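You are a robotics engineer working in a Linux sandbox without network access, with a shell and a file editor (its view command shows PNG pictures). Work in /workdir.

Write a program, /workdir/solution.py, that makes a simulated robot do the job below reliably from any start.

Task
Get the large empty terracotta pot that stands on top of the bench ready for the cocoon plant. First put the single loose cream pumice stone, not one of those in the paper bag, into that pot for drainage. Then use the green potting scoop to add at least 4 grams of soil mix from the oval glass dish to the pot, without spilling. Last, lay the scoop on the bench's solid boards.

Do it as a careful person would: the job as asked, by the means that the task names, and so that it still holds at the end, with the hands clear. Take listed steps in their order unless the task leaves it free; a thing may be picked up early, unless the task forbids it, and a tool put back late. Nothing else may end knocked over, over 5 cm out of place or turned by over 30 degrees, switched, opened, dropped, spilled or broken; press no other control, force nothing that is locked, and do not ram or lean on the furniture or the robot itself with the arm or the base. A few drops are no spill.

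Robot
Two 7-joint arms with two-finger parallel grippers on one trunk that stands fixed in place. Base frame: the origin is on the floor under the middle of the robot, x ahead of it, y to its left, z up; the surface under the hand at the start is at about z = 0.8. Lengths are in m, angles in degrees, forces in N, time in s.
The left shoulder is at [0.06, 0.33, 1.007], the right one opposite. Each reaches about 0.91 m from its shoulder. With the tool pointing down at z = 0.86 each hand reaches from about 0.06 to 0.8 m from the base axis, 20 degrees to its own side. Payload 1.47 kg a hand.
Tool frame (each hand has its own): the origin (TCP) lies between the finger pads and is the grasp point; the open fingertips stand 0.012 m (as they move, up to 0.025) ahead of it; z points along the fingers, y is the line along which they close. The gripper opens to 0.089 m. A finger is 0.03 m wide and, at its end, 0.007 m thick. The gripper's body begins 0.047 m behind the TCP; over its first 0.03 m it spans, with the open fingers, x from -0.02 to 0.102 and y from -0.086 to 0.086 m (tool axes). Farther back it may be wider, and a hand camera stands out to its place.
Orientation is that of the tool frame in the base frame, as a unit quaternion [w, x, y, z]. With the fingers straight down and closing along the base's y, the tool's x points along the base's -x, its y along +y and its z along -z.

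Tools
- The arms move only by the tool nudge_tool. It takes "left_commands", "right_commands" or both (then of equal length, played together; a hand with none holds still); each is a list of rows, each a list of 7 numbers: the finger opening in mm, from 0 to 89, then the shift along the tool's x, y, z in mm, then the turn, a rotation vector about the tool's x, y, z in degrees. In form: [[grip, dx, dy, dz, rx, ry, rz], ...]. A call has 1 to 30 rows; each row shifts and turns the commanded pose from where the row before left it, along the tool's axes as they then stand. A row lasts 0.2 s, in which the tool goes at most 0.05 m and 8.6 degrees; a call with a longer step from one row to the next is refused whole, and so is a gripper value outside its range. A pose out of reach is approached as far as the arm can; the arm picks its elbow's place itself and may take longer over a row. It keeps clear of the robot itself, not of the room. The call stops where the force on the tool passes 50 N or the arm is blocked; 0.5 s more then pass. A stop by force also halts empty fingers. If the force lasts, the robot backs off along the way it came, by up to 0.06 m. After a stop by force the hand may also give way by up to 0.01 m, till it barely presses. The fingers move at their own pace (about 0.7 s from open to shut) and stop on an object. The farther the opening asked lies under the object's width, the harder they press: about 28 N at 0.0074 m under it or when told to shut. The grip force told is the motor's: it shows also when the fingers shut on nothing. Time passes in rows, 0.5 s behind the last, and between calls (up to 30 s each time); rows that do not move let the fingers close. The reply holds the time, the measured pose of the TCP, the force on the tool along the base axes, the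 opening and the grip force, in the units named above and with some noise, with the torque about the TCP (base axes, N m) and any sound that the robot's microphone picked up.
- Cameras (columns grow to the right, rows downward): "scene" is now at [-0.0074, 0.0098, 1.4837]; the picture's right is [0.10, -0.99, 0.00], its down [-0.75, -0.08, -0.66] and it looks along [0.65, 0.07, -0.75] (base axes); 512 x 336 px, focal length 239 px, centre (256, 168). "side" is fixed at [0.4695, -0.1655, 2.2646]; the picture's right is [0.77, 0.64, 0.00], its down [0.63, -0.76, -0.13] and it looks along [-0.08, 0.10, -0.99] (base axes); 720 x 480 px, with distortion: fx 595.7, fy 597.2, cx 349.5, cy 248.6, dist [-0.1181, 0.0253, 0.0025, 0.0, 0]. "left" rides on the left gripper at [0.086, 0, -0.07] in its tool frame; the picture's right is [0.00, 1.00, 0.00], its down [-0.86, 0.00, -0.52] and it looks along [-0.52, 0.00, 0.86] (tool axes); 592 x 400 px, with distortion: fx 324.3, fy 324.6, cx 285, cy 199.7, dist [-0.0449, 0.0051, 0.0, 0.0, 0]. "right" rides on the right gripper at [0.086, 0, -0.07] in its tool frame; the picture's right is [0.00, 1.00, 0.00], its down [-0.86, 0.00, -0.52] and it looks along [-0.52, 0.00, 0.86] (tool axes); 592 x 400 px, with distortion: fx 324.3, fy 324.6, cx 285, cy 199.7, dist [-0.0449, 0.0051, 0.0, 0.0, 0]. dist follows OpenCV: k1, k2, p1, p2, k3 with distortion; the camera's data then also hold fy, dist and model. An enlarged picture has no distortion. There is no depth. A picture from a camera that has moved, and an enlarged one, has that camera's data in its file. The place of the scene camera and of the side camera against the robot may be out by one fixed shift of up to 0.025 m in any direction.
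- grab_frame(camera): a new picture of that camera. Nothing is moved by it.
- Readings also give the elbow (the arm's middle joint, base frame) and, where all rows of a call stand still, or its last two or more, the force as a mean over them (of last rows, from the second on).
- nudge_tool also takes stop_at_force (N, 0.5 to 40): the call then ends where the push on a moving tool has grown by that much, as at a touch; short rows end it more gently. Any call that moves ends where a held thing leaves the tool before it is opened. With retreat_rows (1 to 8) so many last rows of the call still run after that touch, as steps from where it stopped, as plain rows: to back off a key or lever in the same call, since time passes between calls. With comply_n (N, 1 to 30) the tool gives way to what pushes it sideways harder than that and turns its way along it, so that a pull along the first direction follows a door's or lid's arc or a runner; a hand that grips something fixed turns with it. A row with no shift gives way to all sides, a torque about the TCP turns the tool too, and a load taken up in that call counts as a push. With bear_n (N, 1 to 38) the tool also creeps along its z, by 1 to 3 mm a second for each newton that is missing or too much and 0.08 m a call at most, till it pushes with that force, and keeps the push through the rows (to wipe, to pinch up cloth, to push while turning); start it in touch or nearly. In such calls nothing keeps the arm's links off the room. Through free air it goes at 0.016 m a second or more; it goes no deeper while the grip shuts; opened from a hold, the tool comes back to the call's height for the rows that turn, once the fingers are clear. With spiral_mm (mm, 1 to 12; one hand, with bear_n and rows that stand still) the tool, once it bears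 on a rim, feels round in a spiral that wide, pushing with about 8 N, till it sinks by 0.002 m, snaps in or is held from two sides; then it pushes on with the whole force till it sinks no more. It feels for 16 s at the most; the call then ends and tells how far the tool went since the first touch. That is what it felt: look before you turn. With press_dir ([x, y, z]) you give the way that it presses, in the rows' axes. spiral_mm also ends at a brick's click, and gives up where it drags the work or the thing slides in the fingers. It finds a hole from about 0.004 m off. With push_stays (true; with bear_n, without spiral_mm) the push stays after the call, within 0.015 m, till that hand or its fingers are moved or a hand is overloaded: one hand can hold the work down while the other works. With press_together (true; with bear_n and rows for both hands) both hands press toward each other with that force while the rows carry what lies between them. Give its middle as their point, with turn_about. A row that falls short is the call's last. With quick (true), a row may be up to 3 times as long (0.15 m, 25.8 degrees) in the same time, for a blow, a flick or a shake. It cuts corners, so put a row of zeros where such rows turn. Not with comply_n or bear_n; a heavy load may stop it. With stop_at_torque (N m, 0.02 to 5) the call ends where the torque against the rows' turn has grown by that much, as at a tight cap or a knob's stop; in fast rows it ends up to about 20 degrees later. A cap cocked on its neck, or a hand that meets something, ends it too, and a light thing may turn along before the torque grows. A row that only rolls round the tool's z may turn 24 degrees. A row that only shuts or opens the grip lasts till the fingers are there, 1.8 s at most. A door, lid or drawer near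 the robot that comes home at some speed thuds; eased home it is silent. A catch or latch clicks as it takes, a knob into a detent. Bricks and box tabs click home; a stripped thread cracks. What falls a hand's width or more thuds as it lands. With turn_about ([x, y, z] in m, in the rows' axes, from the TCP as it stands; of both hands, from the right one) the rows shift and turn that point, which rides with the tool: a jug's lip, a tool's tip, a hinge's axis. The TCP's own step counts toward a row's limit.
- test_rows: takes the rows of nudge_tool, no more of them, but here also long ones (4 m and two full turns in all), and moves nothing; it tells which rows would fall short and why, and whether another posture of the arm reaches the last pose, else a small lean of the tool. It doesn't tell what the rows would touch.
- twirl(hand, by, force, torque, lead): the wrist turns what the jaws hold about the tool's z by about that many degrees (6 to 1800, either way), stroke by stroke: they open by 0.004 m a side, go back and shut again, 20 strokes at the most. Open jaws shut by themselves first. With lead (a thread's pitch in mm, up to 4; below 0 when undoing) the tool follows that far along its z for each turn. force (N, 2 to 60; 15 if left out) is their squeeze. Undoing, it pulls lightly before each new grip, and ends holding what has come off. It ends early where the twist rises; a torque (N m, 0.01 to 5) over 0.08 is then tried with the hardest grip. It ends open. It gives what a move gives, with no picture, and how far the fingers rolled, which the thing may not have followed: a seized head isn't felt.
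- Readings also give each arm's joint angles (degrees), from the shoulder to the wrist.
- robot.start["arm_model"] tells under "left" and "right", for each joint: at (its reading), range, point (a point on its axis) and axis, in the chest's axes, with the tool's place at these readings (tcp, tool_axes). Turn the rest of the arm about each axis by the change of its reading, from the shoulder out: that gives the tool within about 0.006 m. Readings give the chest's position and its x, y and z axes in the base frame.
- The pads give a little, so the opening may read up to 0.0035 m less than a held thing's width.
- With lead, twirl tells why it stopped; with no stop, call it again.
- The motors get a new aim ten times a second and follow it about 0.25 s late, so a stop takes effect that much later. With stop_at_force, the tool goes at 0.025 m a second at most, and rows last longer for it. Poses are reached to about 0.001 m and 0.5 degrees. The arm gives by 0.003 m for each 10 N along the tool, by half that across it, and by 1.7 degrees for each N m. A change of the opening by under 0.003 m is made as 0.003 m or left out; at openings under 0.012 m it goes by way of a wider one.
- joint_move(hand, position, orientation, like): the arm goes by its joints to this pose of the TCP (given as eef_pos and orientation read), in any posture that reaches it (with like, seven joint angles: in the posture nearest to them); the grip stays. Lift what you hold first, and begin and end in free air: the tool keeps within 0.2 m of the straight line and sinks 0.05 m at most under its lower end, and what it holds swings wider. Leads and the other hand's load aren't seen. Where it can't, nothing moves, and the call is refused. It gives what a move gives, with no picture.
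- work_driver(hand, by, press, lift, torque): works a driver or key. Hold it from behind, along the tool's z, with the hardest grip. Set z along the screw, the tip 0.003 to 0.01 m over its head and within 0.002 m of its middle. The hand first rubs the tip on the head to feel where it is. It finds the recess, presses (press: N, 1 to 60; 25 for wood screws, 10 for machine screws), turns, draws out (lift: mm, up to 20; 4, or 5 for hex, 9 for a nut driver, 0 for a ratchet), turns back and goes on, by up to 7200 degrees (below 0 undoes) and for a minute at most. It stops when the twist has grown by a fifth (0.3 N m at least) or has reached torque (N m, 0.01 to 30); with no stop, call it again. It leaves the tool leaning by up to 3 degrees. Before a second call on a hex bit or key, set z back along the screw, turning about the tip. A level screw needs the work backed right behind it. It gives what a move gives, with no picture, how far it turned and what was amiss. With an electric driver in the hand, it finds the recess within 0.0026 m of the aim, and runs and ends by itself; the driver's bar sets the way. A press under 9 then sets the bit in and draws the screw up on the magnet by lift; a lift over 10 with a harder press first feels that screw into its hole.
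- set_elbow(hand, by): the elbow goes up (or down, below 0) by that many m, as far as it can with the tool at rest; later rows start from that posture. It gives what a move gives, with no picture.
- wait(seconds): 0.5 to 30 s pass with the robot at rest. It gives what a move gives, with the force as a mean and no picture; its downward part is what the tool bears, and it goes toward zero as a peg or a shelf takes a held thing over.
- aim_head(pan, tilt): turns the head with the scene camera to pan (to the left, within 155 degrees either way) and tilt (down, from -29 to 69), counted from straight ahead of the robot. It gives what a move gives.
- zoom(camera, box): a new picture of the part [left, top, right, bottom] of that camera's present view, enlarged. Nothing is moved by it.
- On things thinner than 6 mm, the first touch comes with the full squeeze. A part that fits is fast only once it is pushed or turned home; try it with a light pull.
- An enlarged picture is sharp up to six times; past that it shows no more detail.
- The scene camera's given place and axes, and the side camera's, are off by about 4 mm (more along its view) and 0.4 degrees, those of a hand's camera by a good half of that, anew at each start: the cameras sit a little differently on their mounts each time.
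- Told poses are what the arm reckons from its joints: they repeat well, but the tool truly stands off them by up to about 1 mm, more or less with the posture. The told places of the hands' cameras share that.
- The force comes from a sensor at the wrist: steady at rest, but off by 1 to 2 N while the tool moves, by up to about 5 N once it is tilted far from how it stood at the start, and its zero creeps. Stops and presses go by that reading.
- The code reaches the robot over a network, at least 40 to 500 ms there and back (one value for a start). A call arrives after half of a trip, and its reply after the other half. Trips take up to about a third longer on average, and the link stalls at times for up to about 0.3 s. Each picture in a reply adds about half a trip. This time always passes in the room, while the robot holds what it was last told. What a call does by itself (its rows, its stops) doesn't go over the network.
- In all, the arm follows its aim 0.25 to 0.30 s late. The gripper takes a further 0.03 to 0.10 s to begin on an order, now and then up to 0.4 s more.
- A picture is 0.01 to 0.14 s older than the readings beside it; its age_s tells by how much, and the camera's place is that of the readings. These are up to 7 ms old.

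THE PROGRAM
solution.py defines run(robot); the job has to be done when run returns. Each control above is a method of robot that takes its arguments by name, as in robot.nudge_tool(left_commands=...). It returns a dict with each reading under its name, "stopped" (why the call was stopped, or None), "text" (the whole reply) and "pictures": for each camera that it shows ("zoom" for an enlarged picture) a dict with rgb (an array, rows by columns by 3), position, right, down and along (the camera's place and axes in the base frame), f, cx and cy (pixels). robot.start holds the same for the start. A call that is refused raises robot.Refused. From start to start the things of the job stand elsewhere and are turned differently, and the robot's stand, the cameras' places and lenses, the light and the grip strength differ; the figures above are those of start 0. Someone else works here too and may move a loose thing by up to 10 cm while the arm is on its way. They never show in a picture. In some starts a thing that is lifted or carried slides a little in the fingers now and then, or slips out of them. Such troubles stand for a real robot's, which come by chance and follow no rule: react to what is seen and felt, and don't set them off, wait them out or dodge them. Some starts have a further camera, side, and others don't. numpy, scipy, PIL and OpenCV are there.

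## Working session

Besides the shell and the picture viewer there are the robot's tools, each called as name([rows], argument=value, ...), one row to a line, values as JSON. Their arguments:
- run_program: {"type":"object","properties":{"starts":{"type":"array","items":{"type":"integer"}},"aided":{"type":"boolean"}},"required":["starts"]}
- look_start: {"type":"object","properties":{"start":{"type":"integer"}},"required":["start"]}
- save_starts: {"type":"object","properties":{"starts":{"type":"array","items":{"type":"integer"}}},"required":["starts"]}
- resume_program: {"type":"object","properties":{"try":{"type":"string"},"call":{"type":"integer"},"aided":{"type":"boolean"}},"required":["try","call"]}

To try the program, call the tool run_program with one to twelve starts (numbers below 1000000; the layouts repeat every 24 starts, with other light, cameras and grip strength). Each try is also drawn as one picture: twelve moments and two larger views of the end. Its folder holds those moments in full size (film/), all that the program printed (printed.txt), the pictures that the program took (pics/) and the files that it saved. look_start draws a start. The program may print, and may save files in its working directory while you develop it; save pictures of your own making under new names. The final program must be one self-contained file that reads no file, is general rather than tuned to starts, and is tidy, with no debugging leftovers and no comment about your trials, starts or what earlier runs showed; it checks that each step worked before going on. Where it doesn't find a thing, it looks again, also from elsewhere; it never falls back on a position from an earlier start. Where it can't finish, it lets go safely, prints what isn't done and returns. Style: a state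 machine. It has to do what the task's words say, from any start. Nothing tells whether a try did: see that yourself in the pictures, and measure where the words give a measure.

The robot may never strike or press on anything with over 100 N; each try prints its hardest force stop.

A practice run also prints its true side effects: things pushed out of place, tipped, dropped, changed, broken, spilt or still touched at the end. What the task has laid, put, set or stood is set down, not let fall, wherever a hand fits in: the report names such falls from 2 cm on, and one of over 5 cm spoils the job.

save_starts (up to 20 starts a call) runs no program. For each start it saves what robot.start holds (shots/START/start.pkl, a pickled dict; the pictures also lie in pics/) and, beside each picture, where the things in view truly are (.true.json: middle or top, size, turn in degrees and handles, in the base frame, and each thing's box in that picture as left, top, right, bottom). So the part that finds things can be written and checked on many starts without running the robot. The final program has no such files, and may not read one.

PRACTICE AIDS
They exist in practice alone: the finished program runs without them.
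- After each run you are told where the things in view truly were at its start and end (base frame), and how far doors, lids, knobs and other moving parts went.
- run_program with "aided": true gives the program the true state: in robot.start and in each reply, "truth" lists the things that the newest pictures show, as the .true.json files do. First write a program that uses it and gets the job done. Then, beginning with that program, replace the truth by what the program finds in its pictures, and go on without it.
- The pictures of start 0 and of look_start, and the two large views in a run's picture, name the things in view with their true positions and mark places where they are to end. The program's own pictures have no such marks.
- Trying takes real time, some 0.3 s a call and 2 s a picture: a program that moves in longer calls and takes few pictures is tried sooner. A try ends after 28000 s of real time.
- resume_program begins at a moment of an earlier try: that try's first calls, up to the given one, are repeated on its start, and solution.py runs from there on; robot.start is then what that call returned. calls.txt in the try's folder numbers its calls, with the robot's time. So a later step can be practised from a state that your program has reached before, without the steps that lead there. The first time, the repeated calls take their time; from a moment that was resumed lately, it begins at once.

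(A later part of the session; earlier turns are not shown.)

```bash
cd /workdir/dev; cat p_job.py
```

```text
# ---------------------------------------------------------------- the job

def home_in(name, place, go, see):
    """Go toward a thing and look again, till it is seen where the hand was aimed. Gives its place."""
    for _ in range(4):
        go(place)
        aimed, place = place, see(place)
        if place is None:
            raise Setback(f"the {name} is not where it was")
        if apart(aimed, place) < 0.01:
            return place
    raise Setback(f"the {name} does not stay in its place")


def scoop_grasp(scoop, lean, spot=SCOOP_GRASP, facing=0):
    """The tool's pose that takes the scoop by a spot of its handle; as a rule just behind the bowl and facing it."""
    grasp = grasp_from_above(np.array([spot, 0.0, BENCH_Z]), facing, lean)
    return scoop @ lying_scoop(np.zeros(3), 0.0).inverse() @ grasp


def swung(hold):
    """The scoop's pose in the tool's frame as it was, and as it would be after a swing between the pads."""
    pinch = np.array([0.0, 0.0, hold.p[2]])
    return [Pose(pinch, turn("y", -angle)) @ Pose(hold.p - pinch, hold.R) for angle in (0, 15, 30, 45, 60, -15)]


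class Job:
    """The state machine. Each state is a method that returns the next state, or None at the end.

    align_head > survey > find_stone > size_stone > pick_stone > place_stone > check_stone > survey >
    pick_scoop (or fetch_scoop) > dig > pour > lay_scoop > check_job. A setback leads by recover to a
    new survey; a state that keeps coming back leads to give_up. The left hand moves the stone, the
    right one the scoop.
    """

    def __init__(self, robot):
        self.link = Link(robot)
        self.left, self.right = self.hands = Hand(self.link, "left"), Hand(self.link, "right")
        self.head, self.head_shift = None, np.zeros(3)
        self.bench = self.pot = self.dish = self.stone = self.stone_heading = self.scoop = None
        self.hold = None  # the scoop's pose in the right hand's frame
        self.scoop_home = self.bare_floor = None
        self.tried_places, self.tried_headings, self.failed_grasps = [], [], []
        self.stone_lifted = self.stone_in_pot = self.scoop_loaded = self.scoop_laid = False
        self.poured = 0.0
        self.visits = Counter()

    def run(self):
        state = self.align_head
        while state:
            name = state.__name__
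            self.visits[name] += 1
            log('==', name, self.link.readings['time_s'])  # DEV
            if self.visits[name] > MORE_PATIENCE.get(name, PATIENCE):
                state = self.give_up
            try:
                state = state()
            except (Setback, ValueError, cv2.error) as setback:  # the last two: a picture that shows too little
                print(f"{name}: {setback}")
                log('!!', setback)  # DEV
                state = self.recover

    def next_step(self):
        if not self.stone_in_pot:
            if self.left.holds:
                return self.place_stone
            return self.check_stone if self.stone_lifted else self.find_stone
        if self.right.holds:
            return self.dig if self.poured < ENOUGH else self.lay_scoop
        return self.check_job if self.scoop_laid and self.poured >= ENOUGH else self.pick_scoop

    # ---- looking and planning

    def head_view(self, middle=None, half=None):
        """The head camera's view, or an enlarged one of the bench round middle."""
        if middle is None:
            view = self.head = View(self.link.call("grab_frame", camera="scene")["pictures"]["scene"])
        else:
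            corners = self.head.pixels(at_height(middle, BENCH_Z) + 1.15 * half * CIRCLE)
            size = np.array(self.head.rgb.shape[1::-1])
            box = np.r_[np.clip(corners.min(0), 0, size - 40), np.clip(corners.max(0), 40, size)]
            view = View(self.link.call("zoom", camera="scene", box=box.astype(int).tolist())["pictures"]["zoom"])
        view.eye += self.head_shift
        return view

    def hand_views(self):
        """Views of the whole bench from the free hands, each with the place that it looks at."""
        for hand in self.hands:
            if not hand.holds:
                for y in (0.4, 0.1):
                    place = WORK_MIDDLE + [0.0, y * hand.outward, 0.0]
                    self.work_with(hand).travel(hand.over(place, 1.24))
                    yield hand.look(), place

    def search(self, find, name, view):
        """Find a thing in the given view, or else from elsewhere."""
        found = find(view, WORK_MIDDLE, WORK_HALF)
        if found is not None:
            return found
        for view, place in self.hand_views():
            found = find(view, place, (0.3, 0.4))
            if found is not None:
                return found
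        raise Setback(f"the {name} is not to be seen")

    def work_with(self, hand):
        (self.right if hand is self.left else self.left).park()
        return hand

    def crowding(self, pose, opening, margin=GRASP_MARGINS[1]):
        """How deep the hand's outermost points would reach into things, in sum; more where a grasp has failed."""
        points = pose.apply(hand_bulk(opening))
        heights = self.bench.height_at(points, margin)
        heights[apart(points, self.pot) < POT_RADIUS + 0.012] = POT_RIM_Z - BENCH_Z
        heights[oval_radius(self.dish, points, DISH_HALF_AXES + 0.012) < 1] = DISH_RIM_Z - BENCH_Z
        heights[oval_radius(self.dish, points, SOIL_HALF_AXES) < 0.9] = 0.0
        depths = np.maximum(BENCH_Z + heights + 0.006 - points[:, 2], 0) * (heights > 0)
        return float(depths.sum() + 0.05 * sum(apart(pose.p, place) < 0.015 for place in self.failed_grasps))

    def clearance(self, points):
        """About how far the points lie from the pot and the dish."""
        to_dish = (oval_radius(self.dish, points, DISH_HALF_AXES) - 1) * DISH_HALF_AXES[1]
        return np.minimum(to_dish, apart(points, self.pot) - POT_RADIUS)

    def lift(self, hand, edge):
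        """Lift a thing with the given edge, but first bring it in from the bench's front, low over the boards."""
        z = hand.pose.p[2] + CARRY_Z - edge[:, 2].min()
        low, inward = hand.pose.raised(0.02), np.zeros(3)
        hand.move(low, step=0.008)
        room = WORK_MIDDLE[0] + 0.04 - edge[:, 0].max()
        for shift in np.arange(0.01, room, 0.01)[:, None] * toward(0):
            close = self.clearance(edge + shift).min() < 0.015 or self.bench.height_at(edge + shift, 0.015).any()
            if close or self.crowding(Pose(low.p + shift, low.R), hand.width, SHIFT_MARGIN):
                break
            inward = shift
        log('inward', inward)  # DEV
        hand.move(Pose(low.p + inward, low.R), Pose(at_height(low.p + inward, z), low.R))

    # ---- getting one's bearings

    def align_head(self):
        """The head camera's place is known only roughly: compare its view of the pot with a hand's."""
        for hand in self.hands:
            hand.park()
        self.link.call("aim_head", pan=0, tilt=55)
        rough = find_pot(self.head_view(), WORK_MIDDLE, WORK_HALF)
        if rough is not None:
            hand = self.right if rough[1] < 0 else self.left
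            hand.travel(hand.over(rough, 1.18))
            exact = find_pot(hand.look(), rough, 0.045)
            if exact is not None:
                self.head_shift += exact - rough
        log('shift', self.head_shift)  # DEV
        return self.survey

    def survey(self):
        for hand in self.hands:
            hand.park()
        view = self.head_view()
        self.pot = self.search(find_pot, "pot", view)
        self.dish = self.search(find_dish, "dish", view)
        self.scoop = find_scoop(view, WORK_MIDDLE, WORK_HALF)
        things = [np.vstack([at_height(self.pot, BENCH_Z + z) + r * CIRCLE for z, r in POT_PROFILE]),
                  np.vstack([self.dish.raised(dz).apply(CIRCLE * DISH_HALF_AXES) for dz in (-0.03, 0.012)])]
        if self.scoop:
            things.append(self.scoop.apply(SCOOP_OUTLINE))
        self.bench = Bench(view, things)
        cv2.imwrite('bench%d.png' % self.visits['survey'], np.clip(self.bench.plan.rgb * np.where(self.bench.room > 0, 1, .6)[..., None] + self.bench.heights[..., None] * [0, 900, 0], 0, 255).astype(np.uint8)[::-1, ::-1, ::-1])  # DEV
        return self.next_step()

    def recover(self):
        """Put a held scoop back, emptied over the dish; get the hands clear of the bench; look afresh."""
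        if self.right.holds:
            self.hoist_scoop()
            if self.scoop_loaded:
                self.scoop_loaded = False
                self.carry_over(self.dish.p)
                rocks = [(0.885, -25, 0), (0.865, -65, 0), (0.865, -65, 25), (0.865, -65, -25), (CARRY_Z, -10, 0)]
                self.right.move(*(self.scoop_at(self.dish.p, -0.02, *rock) for rock in rocks), step=0.008, spin=4)
                log('left in the bowl', 1e4 * self.check_hold())  # DEV
            self.right.put_back()
        self.scoop_loaded = False
        for hand in self.hands:
            hand.rise(0.96)
            if not hand.holds and hand.opening != WIDE_OPEN:
                hand.grip(WIDE_OPEN)
        return self.survey if self.head else self.align_head

    # ---- the stone

    def stone_candidates(self):
        """Places that may be the stone: on the boards, in the dish, and as the hands' cameras see them."""
        for y in (0.42, 0.0, -0.42):
            middle = WORK_MIDDLE + [0.0, y, 0.0]
            places = find_stones(self.head_view(middle, 0.28), middle, (0.25, 0.28), 0.35)
            yield from filter(self.bench.surrounds, places)
        self.left.travel(self.left.over(self.dish.p, 1.15))
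        yield from find_stones_on_soil(self.left.look(), self.dish)
        for view, place in self.hand_views():
            yield from filter(self.bench.surrounds, find_stones(view, place, (0.25, 0.3), 0.25))

    def find_stone(self):
        self.left.park()
        for place in self.stone_candidates():
            if all(apart(place, other) > 0.02 for other in self.tried_places):
                self.stone = place
                self.tried_places.append(place)
                return self.size_stone
        self.tried_places.clear()
        raise Setback("the stone is not to be seen")

    def spot_stone(self, view, likeness):
        """The stone's place as the left hand's camera sees it."""
        on_soil = self.stone[2] > SOIL_Z
        seen = find_stones_on_soil(view, self.dish) if on_soil else find_stones(view, self.stone, 0.15, likeness)
        if not seen:
            raise Setback("the stone is not where it seemed to be")
        self.tried_places.clear()
        return seen[0]

    def size_stone(self):
        """See from right above how the stone is turned: taken across its corners, it is squeezed out."""
        hand = self.work_with(self.left)
        hand.travel(hand.over(self.stone, 1.09))
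        view = hand.look()
        aimed, self.stone = self.stone, self.spot_stone(view, 0.46)
        if apart(aimed, self.stone) > 0.04:
            return self.size_stone
        self.stone_heading = stone_heading(view, self.stone)
        return self.pick_stone

    def stone_grasp(self):
        """A grasp on the stone's flat sides, with room round the hand, that has not been tried yet."""
        under, handy = self.stone - STONE_MIDDLE * UP, heading_of(self.stone - self.left.shoulder) - 20

        def cost(choice):
            heading, lean = choice
            askew = np.radians(heading - self.stone_heading)
            poor_hold = abs(np.sin(2 * askew)) + 0.6 * abs(np.sin(askew))
            tried = sum(abs((heading - other + 90) % 180 - 90) < 25 for other in self.tried_headings)
            crowding = self.crowding(grasp_from_above(under, heading, lean), STONE_OPENING)
            return 50 * crowding + tried + poor_hold + abs(heading - handy) / 400 + abs(lean) / 30

        headings = handy + (self.stone_heading - handy) % 10 + np.arange(-110, 110, 10)
        choices = sorted(product(headings, (0, 15, -12, -21)), key=cost)
        return self.left.reachable(grasp_from_above(under, *choice) for choice in choices)

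    def pick_stone(self):
        hand, grasp = self.left, self.stone_grasp()
        log('stone grasp', (heading_of(grasp.R[:, 0]) - self.stone_heading + 90) % 180 - 90, heading_of(grasp.R[:, 0]) - heading_of(self.stone - hand.shoulder), pitch_of(grasp.R[:, 0]), self.crowding(grasp, STONE_OPENING))  # DEV
        hand.grip(STONE_OPENING)
        hand.travel(grasp.raised(0.16))
        for likeness, height in ((0.46, 0.075), (0.28, 0.04)):
            aimed, self.stone = self.stone, self.spot_stone(hand.look(), likeness)
            if apart(aimed, self.stone) > 0.03:
                return self.size_stone
            grasp = Pose(grasp.p + self.stone - aimed, grasp.R)
            hand.move(grasp.raised(height))
        self.tried_headings.append(heading_of(grasp.R[:, 0]))
        if hand.feel(grasp, force=5) and hand.pose.p[2] > grasp.p[2] + (0.015 if self.stone[2] > SOIL_Z else 0.005):
            raise Setback("the fingers met something on their way down")
        hand.take()
        log('stone width', hand.width)  # DEV
        if not 0.016 < hand.width < 0.036:
            hand.grip(STONE_OPENING)
            raise Setback("the fingers did not close on the stone")
        self.tried_headings.clear()
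        self.stone_lifted = True
        self.lift(hand, self.stone + 0.02 * CIRCLE)
        return self.place_stone

    def place_stone(self):
        """Lower the stone into the pot till the hand's knuckles are just above the rim, and let go."""
        hand = self.work_with(self.left)

        def in_mouth(pot):
            turns = (tool_axes(heading_of(pot - hand.shoulder), lean) for lean in (0, 10, 20, 30, 40))
            return hand.reachable((Pose(pot + 0.01 * UP - R @ KNUCKLES, R) for R in turns), CARRY_Z + 0.01)

        self.pot = home_in("pot", self.pot, lambda pot: hand.carry(in_mouth(pot).raised(0.1)),
                           lambda pot: self.spot_pot(hand, pot))
        low = in_mouth(self.pot)
        hand.move(low.raised(0.07))
        if hand.feel(low, force=2.5):
            if hand.pose.p[2] > low.p[2] + 0.014:
                raise Setback("the hand met the pot too early")
            hand.move(hand.pose.raised(0.003))
        hand.grip(hand.width + 0.007)
        hand.move(low.raised(0.1))
        return self.check_stone

    def spot_pot(self, hand, near):
        """The pot's place as the hand's camera sees it, or else the head's."""
        seen = find_pot(hand.look(), near, 0.14)
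        return find_pot(self.head_view(), near, 0.25) if seen is None else seen

    def look_into_pot(self):
        hand = self.work_with(self.left)
        hand.rise(0.98)
        hand.grip(WIDE_OPEN)
        self.pot = home_in("pot", self.pot, lambda pot: hand.travel(hand.over(pot, 1.12)),
                           lambda pot: self.spot_pot(hand, pot))
        return PotFloor(hand.look(), self.pot)

    def check_stone(self):
        self.bare_floor = self.look_into_pot()
        log('stone area', 1e4 * self.bare_floor.stone_area())  # DEV
        self.stone_in_pot, self.stone_lifted = self.bare_floor.stone_area() > STONE_IN_POT, False
        return self.survey

    # ---- the scoop

    def locate_scoop(self):
        """The exact pose of the scoop, which lies on the boards under the right hand."""
        view = self.right.look()
        rough = find_scoop(view, self.scoop.p, 0.22, 0.45)  # the view may show only a part of it
        if rough is None:
            raise Setback("the scoop is not where it was")
        scoop = fit_scoop(view, [rough], SLACK_ON_BOARDS)[0]
        return lying_scoop(scoop.p, heading_of(scoop.R[:, 0]))

    def locate_fallen_scoop(self):
        """The pose of a scoop that may lie on or in something, from two views by the right hand."""
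        def look(place):
            self.right.travel(self.right.over(place, 1.2))
            view = self.right.look()
            with suppress(Setback):
                self.bench.add(view)
            return view, sight_scoop(view, place)

        for place in ([self.scoop.p] if self.scoop else []) + [self.pot, self.dish.p]:
            with suppress(Setback):
                view, sight = look(place)
                across = toward(heading_of(sight[1] - sight[0]) + 90)
                across *= np.sign(across @ (view.eye - sight[1]))
                other_view, other_sight = look(view.eye - 0.08 * across)
                return triangulate_scoop([view, other_view], [sight, other_sight])
        return self.search(find_scoop, "scoop", self.head_view())

    def check_hold(self):
        """See how the scoop sits in the fingers now. Gives the area of soil in its bowl."""
        view, tool = self.right.look(), self.right.pose
        scoop, share = fit_scoop(view, [tool @ hold for hold in swung(self.hold)], SLACK_IN_HAND)
        h = tool.inverse() @ scoop; log('hold', share, h.p, np.degrees(np.arcsin(h.R[2, 0])), np.degrees(np.arcsin(h.R[1, 2])), 'load', 1e4 * soil_in_bowl(view, scoop, tool))  # DEV
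        if share < 0.35 or not self.right.holds:
            raise Setback("the scoop does not sit in the fingers as it should")
        self.hold = tool.inverse() @ scoop
        return soil_in_bowl(view, scoop, tool)

    def hoist_scoop(self):
        """Raise the held scoop till all of it, as it hangs now, is above the things on the boards."""
        with suppress(Setback):
            self.check_hold()
        lowest = (self.right.pose @ self.hold).apply(SCOOP_OUTLINE)[:, 2].min()
        self.right.rise(self.right.pose.p[2] + CARRY_Z - lowest)

    def scoop_at(self, place, ahead, z, pitch, roll=0.0):
        """The tool's pose that has the scoop's tip at height z, so far ahead of a place."""
        axes = scoop_axes(SCOOP_HEADING, pitch, roll)
        tip = at_height(place + ahead * toward(SCOOP_HEADING), z)
        return Pose(tip - axes @ SCOOP_TIP, axes) @ self.hold.inverse()

    def digging_lean(self, scoop):
        """The lean for a grasp to dig with; None if the scoop does not lie free, or is out of such reach."""
        if self.clearance(scoop.apply(SCOOP_OUTLINE)).min() > 0:
            for margin, lean in product(GRASP_MARGINS, SCOOP_LEANS):
                grasp = scoop_grasp(scoop, lean)
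                if not self.crowding(grasp, SCOOP_OPENING, margin) and self.right.reaches(grasp):
                    return lean
        return None

    def take_scoop(self, grasp):
        hand = self.right
        self.failed_grasps.append(grasp.p)
        if hand.feel(grasp.raised(-0.008), force=4) and hand.pose.p[2] > grasp.p[2] + 0.008:
            raise Setback("the fingers met something on their way down")
        hand.move(hand.pose.raised(0.002))
        hand.take()
        if not hand.holds or hand.width > 0.014:
            hand.grip(SCOOP_OPENING)
            raise Setback("the fingers did not close on the scoop")
        if hand.width > 0.008:  # a thinner pinch may not last, and is not to be repeated
            self.failed_grasps.pop()
        self.hold, self.scoop_laid = hand.pose.inverse() @ self.scoop, False
        if self.scoop_home is None:
            self.scoop_home = self.scoop.p
        self.lift(hand, self.scoop.apply(SCOOP_OUTLINE))

    def pick_scoop(self):
        hand = self.work_with(self.right)
        lean = self.scoop and self.digging_lean(self.scoop)
        log('lean', lean)  # DEV
        if not lean:
            return self.fetch_scoop
        hand.grip(WIDE_OPEN)
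        hand.travel(scoop_grasp(self.scoop, lean).raised(0.2))
        for height in (0.07, 0.03):
            aimed, self.scoop = self.scoop, self.locate_scoop()
            log('scoop at', self.scoop.p, heading_of(self.scoop.R[:, 0]))  # DEV
            if apart(aimed.apply(SCOOP_OUTLINE), self.scoop.apply(SCOOP_OUTLINE)).max() > 0.035:
                return self.pick_scoop
            hand.opening = SCOOP_OPENING
            hand.move(scoop_grasp(self.scoop, lean).raised(height))
        self.take_scoop(scoop_grasp(self.scoop, lean))
        return self.next_step()

    def fetch_scoop(self):
        """Take a scoop that lies awkwardly wherever the hand has room; unless that suits digging, lay it down anew."""
        hand = self.work_with(self.right)
        hand.grip(WIDE_OPEN)
        self.scoop = self.locate_fallen_scoop()
        choices = product((SCOOP_GRASP, *SPARE_GRASPS), (0, 180), SCOOP_LEANS + SPARE_LEANS)
        grasps = {scoop_grasp(self.scoop, lean, spot, facing): (spot, facing, lean) for spot, facing, lean in choices}

        def cost(pose):
            return self.crowding(pose, SCOOP_OPENING, 0.0) + 0.3 * (SCOOP_GRASP - grasps[pose][0])

        grasp = hand.reachable(sorted(grasps, key=cost))
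        log('fetch', grasps[grasp], cost(grasp), self.crowding(grasp, SCOOP_OPENING))  # DEV
        hand.grip(SCOOP_OPENING)
        hand.travel(grasp.raised(0.08))
        self.take_scoop(grasp)
        return self.next_step() if grasps[grasp] in product([SCOOP_GRASP], [0], SCOOP_LEANS) else self.lay_scoop

    def spot_dish(self, near):
        dish = find_dish(self.head_view(), near, 0.35)
        self.dish = dish or self.dish
        return dish and dish.p

    def dig(self):
        """Draw the scoop through the soil, and rock off over the dish whatever sits loosely."""
        hand = self.work_with(self.right)
        self.hoist_scoop()
        hand.carry(self.scoop_at(self.dish.p, 0.0, CARRY_Z, 0))
        for z, aside in STROKES:
            self.check_hold()
            middle = home_in("dish", self.dish.p, lambda dish: hand.move(self.scoop_at(dish, -0.04, 0.915, -25)),
                             self.spot_dish)
            at = middle + aside * toward(SCOOP_HEADING + 90)
            hand.move(self.scoop_at(at, -0.06, 0.885, -35))
            self.scoop_loaded = True
            stroke = [(-0.055, z + 0.022, -35), (-0.03, z + 0.002, -35), (0.005, z, -28)]
            hand.feel(*(self.scoop_at(at, *point) for point in stroke), force=8)
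            out = [(0.015, 0.85, -20), (0.02, 0.89, -8), (0.02, 0.915, 0)]
            hand.move(*(self.scoop_at(at, *point) for point in out), step=0.006, spin=3)
            self.check_hold()
            rocks = [(0, 22), (0, -22), (-18, 0), (0, 22), (0, -22), (0, 0)]
            hand.move(*(self.scoop_at(at, 0.02, 0.915, *rock) for rock in rocks), spin=6)
            load = self.check_hold()
            if load + self.poured >= ENOUGH:
                break
        if load <= EMPTY:
            raise Setback("the scoop came up empty")
        self.carry_over(self.dish.p)
        return self.pour

    def carry_over(self, place):
        self.right.move(self.scoop_at(place, 0.03, CARRY_Z, 0), step=0.016, spin=2)

    def pour(self):
        """Tip the scoop over the middle of the pot's mouth till its bowl is seen to be empty."""
        def pose(ahead, above, pitch, roll=0.0):
            tool = self.scoop_at(self.pot, ahead, POT_RIM_Z + above, pitch, roll)
            return tool.raised(max(0.0, POT_RIM_Z + 0.008 - tool.apply(CAMERA_CORNER)[2]))

        hand = self.right
        self.pot = home_in("pot", self.pot, self.carry_over, lambda pot: self.spot_pot(hand, pot))
        load = self.check_hold()
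        way = [(0.02, 0.018, -20), (0.008, -0.005, -40), (-0.003, -0.015, -60), (-0.008, -0.015, -80)]
        hand.move(*(pose(*point) for point in way), step=0.005, spin=3)
        for pitch in (-100, -108, -115):
            hand.move(*(pose(-0.012, -0.012, pitch, roll) for roll in (0, 15, -15, 0)), step=0.012, spin=5)
            left_over = self.check_hold()
            if left_over <= EMPTY:
                break
        self.poured, self.scoop_loaded = self.poured + load - left_over, left_over > EMPTY
        hand.move(pose(-0.005, 0.02, -80), pose(0.01, 0.045, -45), pose(0.03, 0.06, -10))
        if self.scoop_loaded:
            raise Setback("soil stays in the scoop")
        return self.next_step()

    def resting_places(self):
        """Poses of the scoop on bare boards, clear of everything and handy; near where it lay first."""
        places = grid(self.scoop_home, 0.3, 0.015).reshape(-1, 3)
        rated = []
        for heading in (60, 90, 30, 120):
            points = places[:, None] + SCOOP_OUTLINE[::8] @ turn("z", heading).T
            room = np.minimum(self.bench.room_at(points), self.clearance(points)).min(1)
            costs = apart(places, self.scoop_home) - 10 * np.minimum(room, 0.045) + abs(heading - 60) / 1000
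            rated += [(costs[k], k, heading) for k in np.flatnonzero(room > 0.015)]
        rests = (lying_scoop(places[k], heading) for _, k, heading in sorted(rated))
        return filter(self.digging_lean, rests)

    def lay_scoop(self):
        hand = self.work_with(self.right)
        tools = (rest @ self.hold.inverse() for rest in self.resting_places())
        down = hand.reachable(tool for tool in tools if not self.crowding(tool, SCOOP_OPENING))
        self.scoop = down @ self.hold
        hand.carry(down.raised(CARRY_Z - SCOOP_REST_Z))
        hand.move(down.raised(0.05))
        with suppress(Setback):  # an odd grasp may hide the scoop; the touch tells enough then
            self.check_hold()
        down = self.scoop @ self.hold.inverse()
        hand.move(down.raised(0.03))
        if not hand.feel(down.raised(-0.015), force=2.5) or hand.pose.p[2] > down.p[2] + 0.024:
            raise Setback("the scoop did not come to rest on the boards")
        hand.grip(SCOOP_OPENING)
        hand.move(hand.pose.raised(0.03), step=0.01)
        hand.opening = WIDE_OPEN
        hand.move(down.raised(0.18))
        self.scoop = self.locate_scoop()
        if self.bench.room_at(self.scoop.apply(SCOOP_OUTLINE)).min() <= 0:
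            raise Setback("the scoop does not lie on the bare boards")
        self.scoop_laid = True
        return self.next_step()

    # ---- the end

    def check_job(self):
        soil = self.look_into_pot().soil_area(self.bare_floor)
        print('soil area %.1f' % (1e4 * soil), 'poured %.1f' % (1e4 * self.poured), {k: n for k, n in self.visits.items() if n > 1})  # DEV
        if soil < ENOUGH_IN_POT:
            self.poured = 0.0
            raise Setback("there is too little soil in the pot")
        self.left.park()
        print("Done: the stone and the soil mix are in the pot, and the scoop lies on the bench.")
        return None

    def give_up(self):
        """Put what the hands hold back where it was taken from, park them, and tell what is left to do."""
        for hand in self.hands:
            for step in (hand.put_back, hand.park):
                try:
                    step()
                except Setback as setback:
                    print(f"give_up: {setback}")
        steps = {"the stone is not in the pot": self.stone_in_pot,
                 "the pot is not seen to hold 4 g of soil mix": self.poured >= ENOUGH,
                 "the scoop has not been laid on the boards": self.scoop_laid}
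        missing = [text for text, done in steps.items() if not done] or ["the result could not be checked"]
        print(f"Not done: {'; '.join(missing)}.")
        return None


def run(robot):
    Job(robot).run()
```

```bash
cd /workdir; cut -c1-200 runs/054_start473/log.txt | sed -n '/== pick_scoop/,$p' | head -80; ls runs/054_start473 runs/054_start473/pics | head -80
```

```text
== pick_scoop 61.8
lean None
== fetch_scoop 61.8
  nudge t 65.3 right (0.4399 -0.5001 1.16) w 0.0888 F (0.2 -0.1 0.3) (4 -10 -24 95 -4 94 -20) None
  joint t 67.2 right (0.414 -0.3632 1.1) w 0.0888 (1 -44 -4 140 -5 60 4) None
patch 37.22 (0.4653 -0.3955 0.84) 0.0878 0.0193
  joint t 69 right (0.3351 -0.3762 1.101) w 0.0888 (-3 -60 -3 147 -5 70 5) None
patch 37.66 (0.4594 -0.3968 0.84) 0.0892 0.0192
placed (0.4593 -0.3675 0.8076) -78.34 5.457
fetch (-0.07 0 19) 0.0201 0.0321
  nudge t 70.8 right (0.335 -0.3764 1.101) w 0.034 F (1.2 0.3 0.3) (-3 -60 -3 147 -5 70 5) None
  joint t 73.6 right (0.4439 -0.2905 1.049) w 0.034 (4 -18 11 123 -16 76 97) None
  nudge t 75.4 right (0.4439 -0.2912 0.9064) w 0.034 F (0.7 0.5 0.8) (3 -11 12 140 -22 54 107) None
  nudge t 80.6 right (0.4444 -0.2907 0.8282) w 0.034 F (0.3 0.4 1.3) (2 -1 12 144 -30 41 115) stopped in row 22 (right hand): the force on the tool changed by as much as was asked; the commanded pose 
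  nudge t 81.5 right (0.4443 -0.2906 0.8302) w 0.034 F (0.4 0.3 0) (2 -1 12 144 -30 41 115) None
  nudge t 82.9 right (0.4449 -0.2901 0.8323) w 0 F (0.4 1.2 4.8) (2 -1 12 144 -30 42 115) None
  nudge t 84.4 right (0.4446 -0.2902 0.8324) w 0.034 F (0.5 0.5 0.4) (2 -1 12 144 -30 42 115) None
!! the fingers did not close on the scoop
== recover 84.4
  nudge t 86.1 right (0.4442 -0.2907 0.9584) w 0.034 F (0.9 0.5 -0.3) (3 -15 12 135 -19 62 102) None
  nudge t 87.5 right (0.4444 -0.2908 0.9583) w 0.0888 F (1 0.4 0.3) (3 -15 12 135 -19 62 102) None
== survey 87.5
  nudge t 89 right (0.4435 -0.2907 1.049) w 0.0888 F (0.7 0.4 -0.2) (3 -19 12 124 -16 76 97) None
  joint t 92.3 right (0.4396 -0.5 1.16) w 0.0888 (-0 -10 -21 95 -3 94 -21) None
pot 0.8697 (0.343 -0.1137 0.898)
dish 0.8839 (0.394 0.15 0.84) 90
scoop 0.8731 (0.464 -0.368 0.8112) 285
== pick_scoop 92.3
lean None
== fetch_scoop 92.3
  nudge t 94.9 right (0.4404 -0.4999 1.16) w 0.0888 F (0.2 -0.3 0.2) (-0 -10 -21 95 -3 94 -21) None
  joint t 96.8 right (0.4137 -0.3638 1.101) w 0.0888 (-3 -43 -2 140 -2 60 2) None
patch 37.39 (0.4654 -0.3959 0.84) 0.088 0.0193
  joint t 98.6 right (0.3353 -0.3748 1.101) w 0.0888 (-7 -60 -1 147 -2 69 2) None
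patch 37.62 (0.4591 -0.3968 0.84) 0.0892 0.0192
placed (0.4601 -0.3673 0.8062) -79.88 5.323
fetch (-0.003 0 -4) 0 0.0431
  nudge t 100.7 right (0.3353 -0.3749 1.101) w 0.0336 F (0.8 0.4 0.3) (-7 -60 -1 147 -2 69 2) None
  joint t 103 right (0.4596 -0.3655 1.05) w 0.0336 (-4 -14 -3 118 3 78 73) None
  nudge t 104.8 right (0.4604 -0.3661 0.9027) w 0.0336 F (0.2 -0.4 0.1) (-4 -7 -3 136 4 52 70) None
  nudge t 110 right (0.4604 -0.3649 0.8257) w 0.0336 F (0.2 -0.4 0.6) (-3 2 -3 141 6 38 69) stopped in row 22 (right hand): the force on the tool changed by as much as was asked; the commanded pose no
  nudge t 110.9 right (0.4603 -0.3652 0.8279) w 0.0336 F (0.1 -0.1 -0.2) (-3 1 -3 141 6 39 69) None
  nudge t 112.2 right (0.4604 -0.3652 0.8279) w 0.0096 F (0.1 -0.2 -0.3) (-3 1 -3 141 6 39 69) None
  nudge t 113.5 right (0.4602 -0.365 0.8476) w 0.0096 F (0.3 -0.3 -0.3) (-3 -2 -3 140 5 42 70) None
inward (0 0 0)
  nudge t 115.5 right (0.4594 -0.3658 0.9858) w 0.0096 F (0.4 -0.3 -0.8) (-4 -13 -3 127 3 67 72) None
== lay_scoop 115.5
carry (-2.814 -23.49 -5.591 137.9 -6.384 67.23 -65.32)
  nudge t 120.7 right (0.3993 -0.3983 0.977) w 0.0092 F (0.5 0 -0.3) (10 -24 -17 138 -11 68 -61) None
  nudge t 122.2 right (0.3988 -0.3987 0.8827) w 0.0092 F (0.2 0.1 0.3) (10 -17 -19 148 -12 50 -61) None
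hold 0.8505 (-0.0051 0.001 0.0218) -5.542 -1.498 load 0
  nudge t 124 right (0.4022 -0.392 0.863) w 0.0092 F (0 -0.4 -0.2) (11 -14 -21 149 -7 46 -65) None
  nudge t 126.8 right (0.4019 -0.3929 0.8315) w 0.0092 F (0.2 -0.4 -0.3) (11 -9 -22 151 -6 39 -67) stopped in row 10 (right hand): the force on the tool changed by as much as was asked; the commanded 
  nudge t 128.4 right (0.402 -0.3928 0.8315) w 0.034 F (0.4 -0.4 0) (11 -9 -22 151 -6 39 -67) None
  nudge t 129.9 right (0.4022 -0.393 0.8622) w 0.034 F (0.8 0 0.1) (11 -14 -21 149 -7 46 -65) None
  nudge t 131.8 right (0.4027 -0.3922 1.013) w 0.0888 F (0.2 -0.5 -0.4) (10 -25 -17 132 -8 74 -64) None
scoop 0.917 (0.4021 -0.3973 0.8112) 60
== pick_scoop 131.8
lean 6
  nudge t 133.6 right (0.4027 -0.3923 1.013) w 0.0888 F (0.2 -0.4 -0.2) (10 -25 -17 132 -7 74 -64) None
  nudge t 134.7 right (0.4031 -0.3924 1.049) w 0.0888 F (0.5 0 -0.4) (10 -25 -17 126 -7 80 -64) None
  joint t 135.9 right (0.3985 -0.4021 1.05) w 0.0888 (3 -29 -15 130 -1 76 -71) None
  nudge t 136.8 right (0.3983 -0.4027 1.028) w 0.0888 F (0.4 -0.4 -0.1) (3 -28 -15 133 -2 72 -70) None
scoop 0.9415 (0.4031 -0.3955 0.8112) 60
scoop at (0.402 -0.3963 0.8112) 60.36
  nudge t 139.2 right (0.3993 -0.401 0.8981) w 0.0344 F (0.9 -0.2 0.1) (4 -21 -18 150 -1 49 -73) None
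scoop 0.9095 (0.402 -0.3963 0.8112) 60
scoop at (0.4013 -0.3972 0.8112) 60.29
  nudge t 141.1 right (0.3986 -0.4018 0.8576) w 0.0344 F (0.2 -0.2 -0.3) (5 -16 -20 153 1 41 -76) None
  nudge t 143.9 right (0.3985 -0.4024 0.8261) w 0.0344 F (0 -0.3 0.7) (6 -10 -21 154 4 34 -78) stopped in row 10 (right hand): the force on the tool changed by as much as was asked; the commanded pose
  nudge t 144.8 right (0.3984 -0.4013 0.8281) w 0.0344 F (0.4 -0.6 -0.1) (6 -11 -21 154 4 34 -78) None
  nudge t 146.2 right (0.3985 -0.4014 0.8282) w 0.0096 F (0.3 -0.4 -0.2) (6 -11 -21 154 4 34 -78) None
  nudge t 147.5 right (0.3985 -0.4017 0.8478) w 0.0096 F (0.2 -0.3 -0.4) (5 -14 -20 153 2 38 -76) None
inward (0 0 0)
  nudge t 149.4 right (0.398 -0.4008 0.9809) w 0.0096 F (0.5 0.1 -0.3) (3 -27 -16 140 -2 64 -71) None
== dig 149.4
hold 1 (0.0029 0.0017 0.0171) 1.192 -0.6466 load 0
carry (33.86 15.59 13.19 96.8 -2.362 68.29 -72.05)
  nudge t 154.3 right (0.4415 0.0637 0.9708) w 0.0092 F (0.1 -0.1 -0.3) (34 16 14 97 -2 68 -72) None
hold 0.9953 (-0.0042 0.0005 0.0184) -0.4908 -0.3899 load 0
runs/054_start473:
bench1.png
bench2.png
bench3.png
calls.txt
film
film.png
log.txt
pics
printed.txt
solution.py

runs/054_start473/pics:
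000_left.json
000_left.png
000_right.json
000_right.png
000_scene.json
000_scene.png
000_side.json
000_side.png
005_scene.json
005_scene.png
007_right.json
007_right.png
010_scene.json
010_scene.png
011_zoom.json
011_zoom.png
015_left.json
015_left.png
021_left.json
021_left.png
023_left.json
023_left.png
032_left.json
032_left.png
044_left.json
044_left.png
045_left.json
045_left.png
049_scene.json
049_scene.png
053_right.json
053_right.png
055_right.json
055_right.png
071_scene.json
071_scene.png
074_right.json
074_right.png
077_right.json
077_right.png
091_right.json
091_right.png
098_right.json
098_right.png
104_right.json
104_right.png
106_right.json
106_right.png
114_right.json
114_right.png
117_right.json
117_right.png
119_scene.json
119_scene.png
124_right.json
124_right.png
128_right.json
128_right.png
129_right.json
129_right.png
131_scene.json
131_scene.png
136_right.json
136_right.png
139_right.json
139_right.png
143_right.json
```

```bash
cd /workdir/dev; cat p_head.py p_arm.py
```

```text
"""Put the pumice stone into the terracotta pot, add a scoop of soil mix, lay the scoop down.

The job is a state machine (class Job). The head camera finds things roughly; a hand camera
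looks again just before each approach, and each step is checked before the next begins.
Lengths are in metres, angles in degrees, and places in the base frame.
"""
from collections import Counter
from contextlib import suppress
from itertools import product

import cv2
import numpy as np
from scipy import ndimage
from scipy.optimize import least_squares
from scipy.spatial.transform import Rotation

UP = np.array([0.0, 0.0, 1.0])

# The bench, and the part of it that is searched.
BENCH_Z = 0.8
WORK_MIDDLE, WORK_HALF = np.array([0.45, 0.0, BENCH_Z]), (0.32, 0.72)
RIGHT_REACH_Y = 0.45  # the right hand gets no farther to the left
TALLEST_CLUTTER = 0.12
GRASP_MARGINS = (0.02, 0.008, 0.0)  # between a hand and clutter: ample, usual, least
SHIFT_MARGIN = 0.05  # the same, while it moves low over the boards

# The stone, the pot (its profile gives heights and outer radii) and the dish with the soil.
STONE_MIDDLE = 0.011  # over what it lies on
POT_PROFILE = np.array([(0.0, 0.044), (0.078, 0.0575), (0.08, 0.0615), (0.098, 0.063)])
POT_FLOOR_Z, POT_RIM_Z, POT_RADIUS = BENCH_Z + 0.004, BENCH_Z + 0.098, 0.063
SOIL_Z, SOIL_HALF_AXES = BENCH_Z + 0.04, np.array([0.14, 0.092, 0.0])
DISH_RIM_Z, DISH_HALF_AXES = BENCH_Z + 0.052, np.array([0.16, 0.112, 0.0])

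# The scoop. Its frame lies at the middle of its length: x toward the bowl's tip, z out of the bowl.
HANDLE_EDGE = [(-0.095, 0.0015), (-0.085, 0.0035), (-0.07, 0.005), (-0.035, 0.0055), (0.02, 0.0038)]
BOWL_EDGE = [(0.0205, 0.006), (0.024, 0.0135), (0.04, 0.021), (0.078, 0.021), (0.09, 0.017), (0.095, 0.007)]
SCOOP_TIP = np.array([0.095, 0.0, 0.0])
SCOOP_REST_Z, SCOOP_REST_PITCH = BENCH_Z + 0.0112, 5.0
GREEN = 0.16  # the least Tones.green of its paint
# How far a guess at its pose may be out: along its x, y and z, and about them.
SLACK_ON_BOARDS = np.array([0.01, 0.01, 0.001, 1, 1, 6])
SLACK_IN_HAND = np.array([0.012, 0.002, 0.004, 3, 6, 1.5])

# Points of a hand, in its tool's frame, and openings of the fingers.
CAMERA, CAMERA_CORNER, KNUCKLES = np.array([(0.086, 0, -0.07), (0.102, 0, -0.047), (0, 0, -0.044)])
FINGERTIPS = 0.0245
WIDE_OPEN, STONE_OPENING, SCOOP_OPENING = 0.089, 0.055, 0.034

# How things are held and carried. To dig, the hand stands nearly square to the scoop: the pads then
# hold the handle over their whole width, and the bowl's back stops it if it slides.
SCOOP_GRASP, SCOOP_LEANS = -0.003, (6, 12)  # the fingertips' x on the scoop, the hand's lean
SPARE_GRASPS, SPARE_LEANS = (-0.03, -0.05, -0.07), (19, 26, -4, -12)  # only to fetch it
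SCOOP_HEADING = 120.0  # while digging and pouring
TRAVEL_Z = 1.05  # of an empty hand
CARRY_Z = 0.955  # of a held thing: just over all that stands on the boards
STROKES = [(0.823, 0.0), (0.82, 0.025), (0.82, -0.025)]  # through the soil: the tip's z, and how far aside

# The stone and the soil are measured by the area that they cover (square metres).
STONE_IN_POT = 2e-4
EMPTY = 0.3e-4  # of the scoop's bowl: less than one grain
ENOUGH = 11e-4  # of the scoop's bowl: about 8 g
ENOUGH_IN_POT = 20e-4  # of the pot's floor: over 5 g

# How often a state may be entered before the job is given up.
PATIENCE = 8
MORE_PATIENCE = {"find_stone": 12, "size_stone": 16, "pick_stone": 12, "survey": 24, "recover": 20}


def log(*a):  # DEV
    f = lambda x: '(' + ' '.join(f(y) for y in x) + ')' if isinstance(x, (tuple, list, np.ndarray)) else '%.4g' % round(float(x), 4) if isinstance(x, (float, np.floating)) else str(x)  # DEV
    open('log.txt', 'a').write(' '.join(f(x) for x in a) + '\n')  # DEV


class Setback(Exception):
    """A step did not go as planned; the job has to look again before it goes on."""


class Refusal(Setback):
    """The robot refused a call, and nothing has moved."""


# ---------------------------------------------------------------- geometry

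def turn(axis, degrees):
    return Rotation.from_euler(axis, degrees, degrees=True).as_matrix()


def toward(heading):
    return turn("z", heading)[:, 0]


def heading_of(vector):
    return float(np.degrees(np.arctan2(vector[1], vector[0])))


def pitch_of(direction):
    return float(np.degrees(np.arcsin(direction[2])))


def at_height(place, z):
    return np.array([place[0], place[1], z])


def apart(a, b):
    """The level distance between places."""
    return np.linalg.norm((a - b)[..., :2], axis=-1)


def grid(middle, half, step):
    """Level points, step apart, up to half (one length, or one for x and one for y) from middle."""
    xs, ys = (np.arange(-round(h / step), round(h / step) + 1) * step for h in np.broadcast_to(half, 2))
    return np.stack(np.meshgrid(xs, ys, [0.0], indexing="ij"), -1)[:, :, 0] + middle


class Pose:
    """A rigid frame: its origin p and its axes, the columns of R."""

    def __init__(self, p, R):
        self.p, self.R = np.array(p, float), np.array(R, float)

    def __matmul__(self, other):
        return Pose(self.apply(other.p), self.R @ other.R)

    def apply(self, points):
        return np.asarray(points) @ self.R.T + self.p

    def inverse(self):
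        return Pose(-self.R.T @ self.p, self.R.T)

    def raised(self, dz):
        return Pose(self.p + dz * UP, self.R)

    def resembles(self, other):
        return np.linalg.norm(self.p - other.p) < 0.015 and np.abs(self.R - other.R).max() < 0.08


def tool_axes(heading, lean=0.0):
    """Fingers down and the camera toward heading; lean swings the fingertips that way too."""
    return turn("z", heading + 180) @ np.diag([-1.0, 1.0, -1.0]) @ turn("y", lean)


def scoop_axes(heading, pitch, roll=0.0):
    return turn("z", heading) @ turn("y", -pitch) @ turn("x", roll)


def lying_scoop(place, heading):
    return Pose(at_height(place, SCOOP_REST_Z), scoop_axes(heading, SCOOP_REST_PITCH))


def oval_radius(frame, points, half_axes):
    """How far out the points lie in a level oval round the frame's origin: 1 at its edge."""
    return np.linalg.norm(frame.inverse().apply(points)[..., :2] / half_axes[:2], axis=-1)


def outline(edge, spacing=0.002):
    """Evenly spaced points round a flat, symmetric shape, given one of its halves."""
    corners = np.array(edge + [(s, -w) for s, w in edge[::-1]] + edge[:1])
    along = np.r_[0, np.cumsum(np.linalg.norm(np.diff(corners, axis=0), axis=1))]
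    marks = np.arange(0, along[-1], spacing)
    return np.stack([np.interp(marks, along, corners[:, 0]), np.interp(marks, along, corners[:, 1]), 0 * marks], 1)


CIRCLE = np.array([toward(a) for a in range(0, 360, 10)])
SCOOP_OUTLINE = outline(HANDLE_EDGE + BOWL_EDGE)


# ---------------------------------------------------------------- the robot

class Kinematics:
    """One arm's joints, to find postures with the elbow up and every joint well inside its range."""

    def __init__(self, start, side):
        model = start["arm_model"][side]
        chest = Pose(start["chest position"], np.transpose(start["chest axes"]))
        self.home = np.radians(model["at"])
        self.low, self.high = np.radians(model["range"]).T
        self.points = chest.apply(model["point"])
        self.axes = np.array(model["axis"]) @ chest.R.T
        self.axes /= np.linalg.norm(self.axes, axis=1, keepdims=True)
        self.tool = chest @ Pose(model["tcp"], Rotation.from_matrix(np.transpose(model["tool_axes"])).as_matrix())

    def forward(self, joints):
        frame, points, axes = Pose(np.zeros(3), np.eye(3)), [], []
        turns = Rotation.from_rotvec(self.axes * (joints - self.home)[:, None]).as_matrix()
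        for point, axis, R in zip(self.points, self.axes, turns):
            points.append(frame.apply(point))
            axes.append(frame.R @ axis)
            frame = frame @ Pose(point - R @ point, R)
        return frame @ self.tool, np.array(points), np.array(axes)

    def _descend(self, goal, joints, steps=70):
        for step in range(steps):
            tool, points, axes = self.forward(joints)
            error = np.r_[goal.p - tool.p, 0.3 * Rotation.from_matrix(goal.R @ tool.R.T).as_rotvec()]
            jacobian = np.vstack([np.cross(axes, tool.p - points).T, 0.3 * axes.T])
            inverse = jacobian.T @ np.linalg.inv(jacobian @ jacobian.T + 1e-4 * np.eye(6))
            change = inverse @ error
            if step < steps - 10:
                strain = (2 * joints - self.low - self.high) / (self.high - self.low)
                wish = -2.0 * strain ** 7 - 0.05 * strain
                wish[:3] += 2.0 * np.cross(axes[:3], points[3] - points[:3])[:, 2]
                change += 0.3 * (wish - inverse @ jacobian @ wish)
            joints = np.clip(joints + change / max(1.0, 4 * np.abs(change).max()), self.low, self.high)
        return joints, np.linalg.norm(error), points[3, 2]

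    def solve(self, goal, present):
        """A good posture (degrees) that reaches the goal, or None."""
        present, postures = np.radians(present), []
        for wrist in (-130, 0, 130):
            joints, error, elbow = self._descend(goal, np.radians([20, 0, 0, 90, 0, 90, wrist]))
            margin = np.minimum(joints - self.low, self.high - joints).min()
            if error < 0.002 and margin > 0.1 and elbow > 1.04:
                cost = 3 * max(0.0, 0.5 - margin) - 3 * elbow + 0.05 * np.abs(joints - present).sum()
                postures.append((cost, np.degrees(joints).tolist()))
        return min(postures)[1] if postures else None


class Link:
    """The robot's controls, with the newest readings."""

    def __init__(self, robot):
        self.robot, self.readings = robot, dict(robot.start)

    def call(self, control, **arguments):
        try:
            reply = getattr(self.robot, control)(**arguments)
        except self.robot.Refused as refusal:
            raise Refusal(f"{control} was refused: {refusal}") from refusal
        self.readings.update(reply)
        if reply.get('truth'): log('  truth', *[(t['name'][:5], t['centre'], t['yaw'], t['tilt']) for t in (reply['truth']['things'] if isinstance(reply['truth'], dict) else reply['truth']) if t['name'] in ('pumice stone', 'large terracotta pot', 'green potting scoop', 'oval glass dish')])  # DEV
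        return reply


class Hand:
    def __init__(self, link, side):
        self.link, self.side = link, side
        self.kinematics = Kinematics(link.robot.start, side)
        self.shoulder = self.kinematics.points[1]
        self.outward = 1.0 if side == "left" else -1.0
        self.opening, self.taken_at = WIDE_OPEN, None

    @property
    def pose(self):
        w, x, y, z = self.link.readings[f"{self.side}_orientation"]
        return Pose(self.link.readings[f"{self.side}_eef_pos"], Rotation.from_quat([x, y, z, w]).as_matrix())

    @property
    def width(self):
        return self.link.readings[f"{self.side}_width"]

    @property
    def joints(self):
        return self.link.readings[f"{self.side}_joint angles"]

    @property
    def holds(self):
        return self.taken_at is not None and self.width > 0.003

    def look(self):
        return View(self.link.call("grab_frame", camera=self.side)["pictures"][self.side])

    def posture(self, pose):
        return self.kinematics.solve(pose, self.joints)

    def reaches(self, pose, top=TRAVEL_Z):
        """Whether the arm can take the pose, and come down to it from the height top."""
        return bool(self.posture(pose) and (pose.p[2] >= top or self.posture(pose.raised(top - pose.p[2]))))

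    def reachable(self, poses, top=TRAVEL_Z):
        """The first of the poses that the arm reaches."""
        for pose in poses:
            if self.reaches(pose, top):
                return pose
        raise Setback(f"the place is out of the {self.side} hand's reach")

    def _rows(self, poses, step, spin):
        rows, last = [], self.pose
        for pose in poses:
            start, way = last, last.inverse() @ pose
            twist = Rotation.from_matrix(way.R).as_rotvec(degrees=True)
            count = int(max(np.linalg.norm(way.p) / step, np.linalg.norm(twist) / spin)) + 1
            for share in np.arange(1, count + 1) / count:
                now = start @ Pose(share * way.p, Rotation.from_rotvec(share * twist, degrees=True).as_matrix())
                shift = (last.inverse() @ now).p
                rows.append([1000.0 * self.opening, *(1000 * shift).tolist(), *(twist / count).tolist()])
                last = now
        return rows

    def _play(self, rows, **options):
        held = self.holds
        for first in range(0, len(rows), 30):
            commands = {f"{self.side}_commands": rows[first:first + 30]}
            stopped = self.link.call("nudge_tool", **commands, **options)["stopped"]
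            r = self.link.readings; log('  nudge t', r['time_s'], self.side, self.pose.p, 'w', self.width, 'F', r[self.side + '_force'], np.round(r[self.side + '_joint angles']), stopped)  # DEV
            if held and not self.holds:
                raise Setback(f"the {self.side} hand lost what it held")
            if stopped:
                return stopped
        return None

    def move(self, *poses, step=0.03, spin=7.0):
        """Go through the poses along straight lines, by at most step and spin in 0.2 s."""
        stopped = self._play(self._rows(poses, step, spin))
        if stopped or np.linalg.norm(self.pose.p - poses[-1].p) > 0.012:
            raise Setback(f"the {self.side} hand fell short: {stopped or 'out of reach'}")

    def feel(self, *poses, force):
        """Go slowly through the poses till the hand meets something; tells whether it did."""
        return bool(self._play(self._rows(poses, 0.004, 3.0), stop_at_force=force))

    def grip(self, opening):
        self.opening, self.taken_at = opening, None
        self._play([[1000.0 * opening] + [0.0] * 6])

    def take(self):
        self.grip(0.0)
        self.taken_at = self.pose

    def put_back(self):
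        """Lower what the hand holds where it was taken, till it touches, and let go."""
        if self.holds:
            self.carry(self.taken_at.raised(CARRY_Z - BENCH_Z))
            self.feel(self.taken_at.raised(-0.01), force=2.5)
            self.grip(self.width + 0.025)

    def rise(self, z=TRAVEL_Z):
        """Go straight up to z, as far as the arm allows."""
        if self.pose.p[2] < z - 0.01:
            self._play(self._rows([self.pose.raised(z - self.pose.p[2])], 0.03, 7.0))

    def _swing(self, pose, joints):
        held = self.holds
        x, y, z, w = Rotation.from_matrix(pose.R).as_quat().tolist()
        reply = self.link.call("joint_move", hand=self.side, position=pose.p.tolist(), orientation=[w, x, y, z],
                               like=joints)
        r = self.link.readings; log('  joint t', r['time_s'], self.side, self.pose.p, 'w', self.width, np.round(r[self.side + '_joint angles']), reply['stopped'])  # DEV
        if reply["stopped"] or held and not self.holds:
            raise Setback(f"the {self.side} hand's move was cut short: {reply['stopped'] or 'it lost what it held'}")

    def travel(self, pose):
        """Go by the joints, well above the bench, into a good posture; then down to the pose."""
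        self.rise()
        above = pose.raised(max(0.0, TRAVEL_Z - pose.p[2]))
        joints = self.posture(above)
        if joints is None:
            raise Setback(f"the place is out of the {self.side} hand's reach")
        try:
            self._swing(above, joints)
        except Refusal:
            log('!! refused')  # DEV
            self.link.call("set_elbow", hand=self.side, by=0.2)
            self.move(above)
        if above.p[2] > pose.p[2]:
            self.move(pose)

    def carry(self, pose):
        """Go straight to a pose, turning the way round that suits the wrist; if that falls short, by the joints."""
        ends, joints = (self.pose, pose), self.posture(pose)
        if joints:
            halfway = self.kinematics.forward(np.radians(np.add(self.joints, joints) / 2))[0]
            turned = [turn("z", heading_of(halfway.R[:, 1]) - heading_of(end.R[:, 1])) @ end.R for end in ends]
            midway = Pose((self.pose.p + pose.p) / 2, Rotation.from_matrix(turned).mean().as_matrix())
            log('carry', joints)  # DEV
            if stopped := self._play(self._rows([midway, pose], 0.03, 7.0)):
                raise Setback(f"the {self.side} hand was stopped on its way: {stopped}")
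        if not self.pose.resembles(pose):
            log('!! carry fell short')  # DEV
            self.travel(pose)

    def park(self):
        aside = Pose([0.44, 0.5 * self.outward, 1.16], tool_axes(0.0))
        if np.linalg.norm(self.pose.p - aside.p) > 0.02:
            self.travel(aside)

    def over(self, place, z):
        """A pose that has the camera right above a place, at height z, looking down at it."""
        away = heading_of(place - self.shoulder)
        turns = (tool_axes(away + swing, lean) for lean in (24, 12) for swing in (0, 40, -40, 80, -80))
        return self.reachable(Pose(at_height(place, z) - R @ CAMERA, R) for R in turns)


def grasp_from_above(place, heading, lean):
    """The tool's pose that has the shut fingers' tips all but touching a place on a level surface."""
    axes = tool_axes(heading, lean)
    fingertips = place + (0.002 + 0.015 * np.sin(np.radians(abs(lean)))) * UP
    return Pose(fingertips - axes @ [0.0, 0.0, FINGERTIPS], axes)


def hand_bulk(opening):
    """Outermost points of a hand, in its tool's frame."""
    finger, knuckle = opening / 2 + 0.007, 0.053 + 0.37 * opening
    half = [(0.015, finger, 0.02), (-0.015, finger, 0.02), (0.015, finger + 0.02, -0.01),
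            (-0.015, finger + 0.02, -0.01), (0.02, knuckle, -0.047), (-0.02, knuckle, -0.047),
            (0.06, 0.03, -0.047), (0.102, 0.03, -0.047), *np.linspace((-0.067, 0.02, -0.075), (-0.12, 0.04, -0.2), 7)]
    return np.array(half + [(x, -y, z) for x, y, z in half])
```

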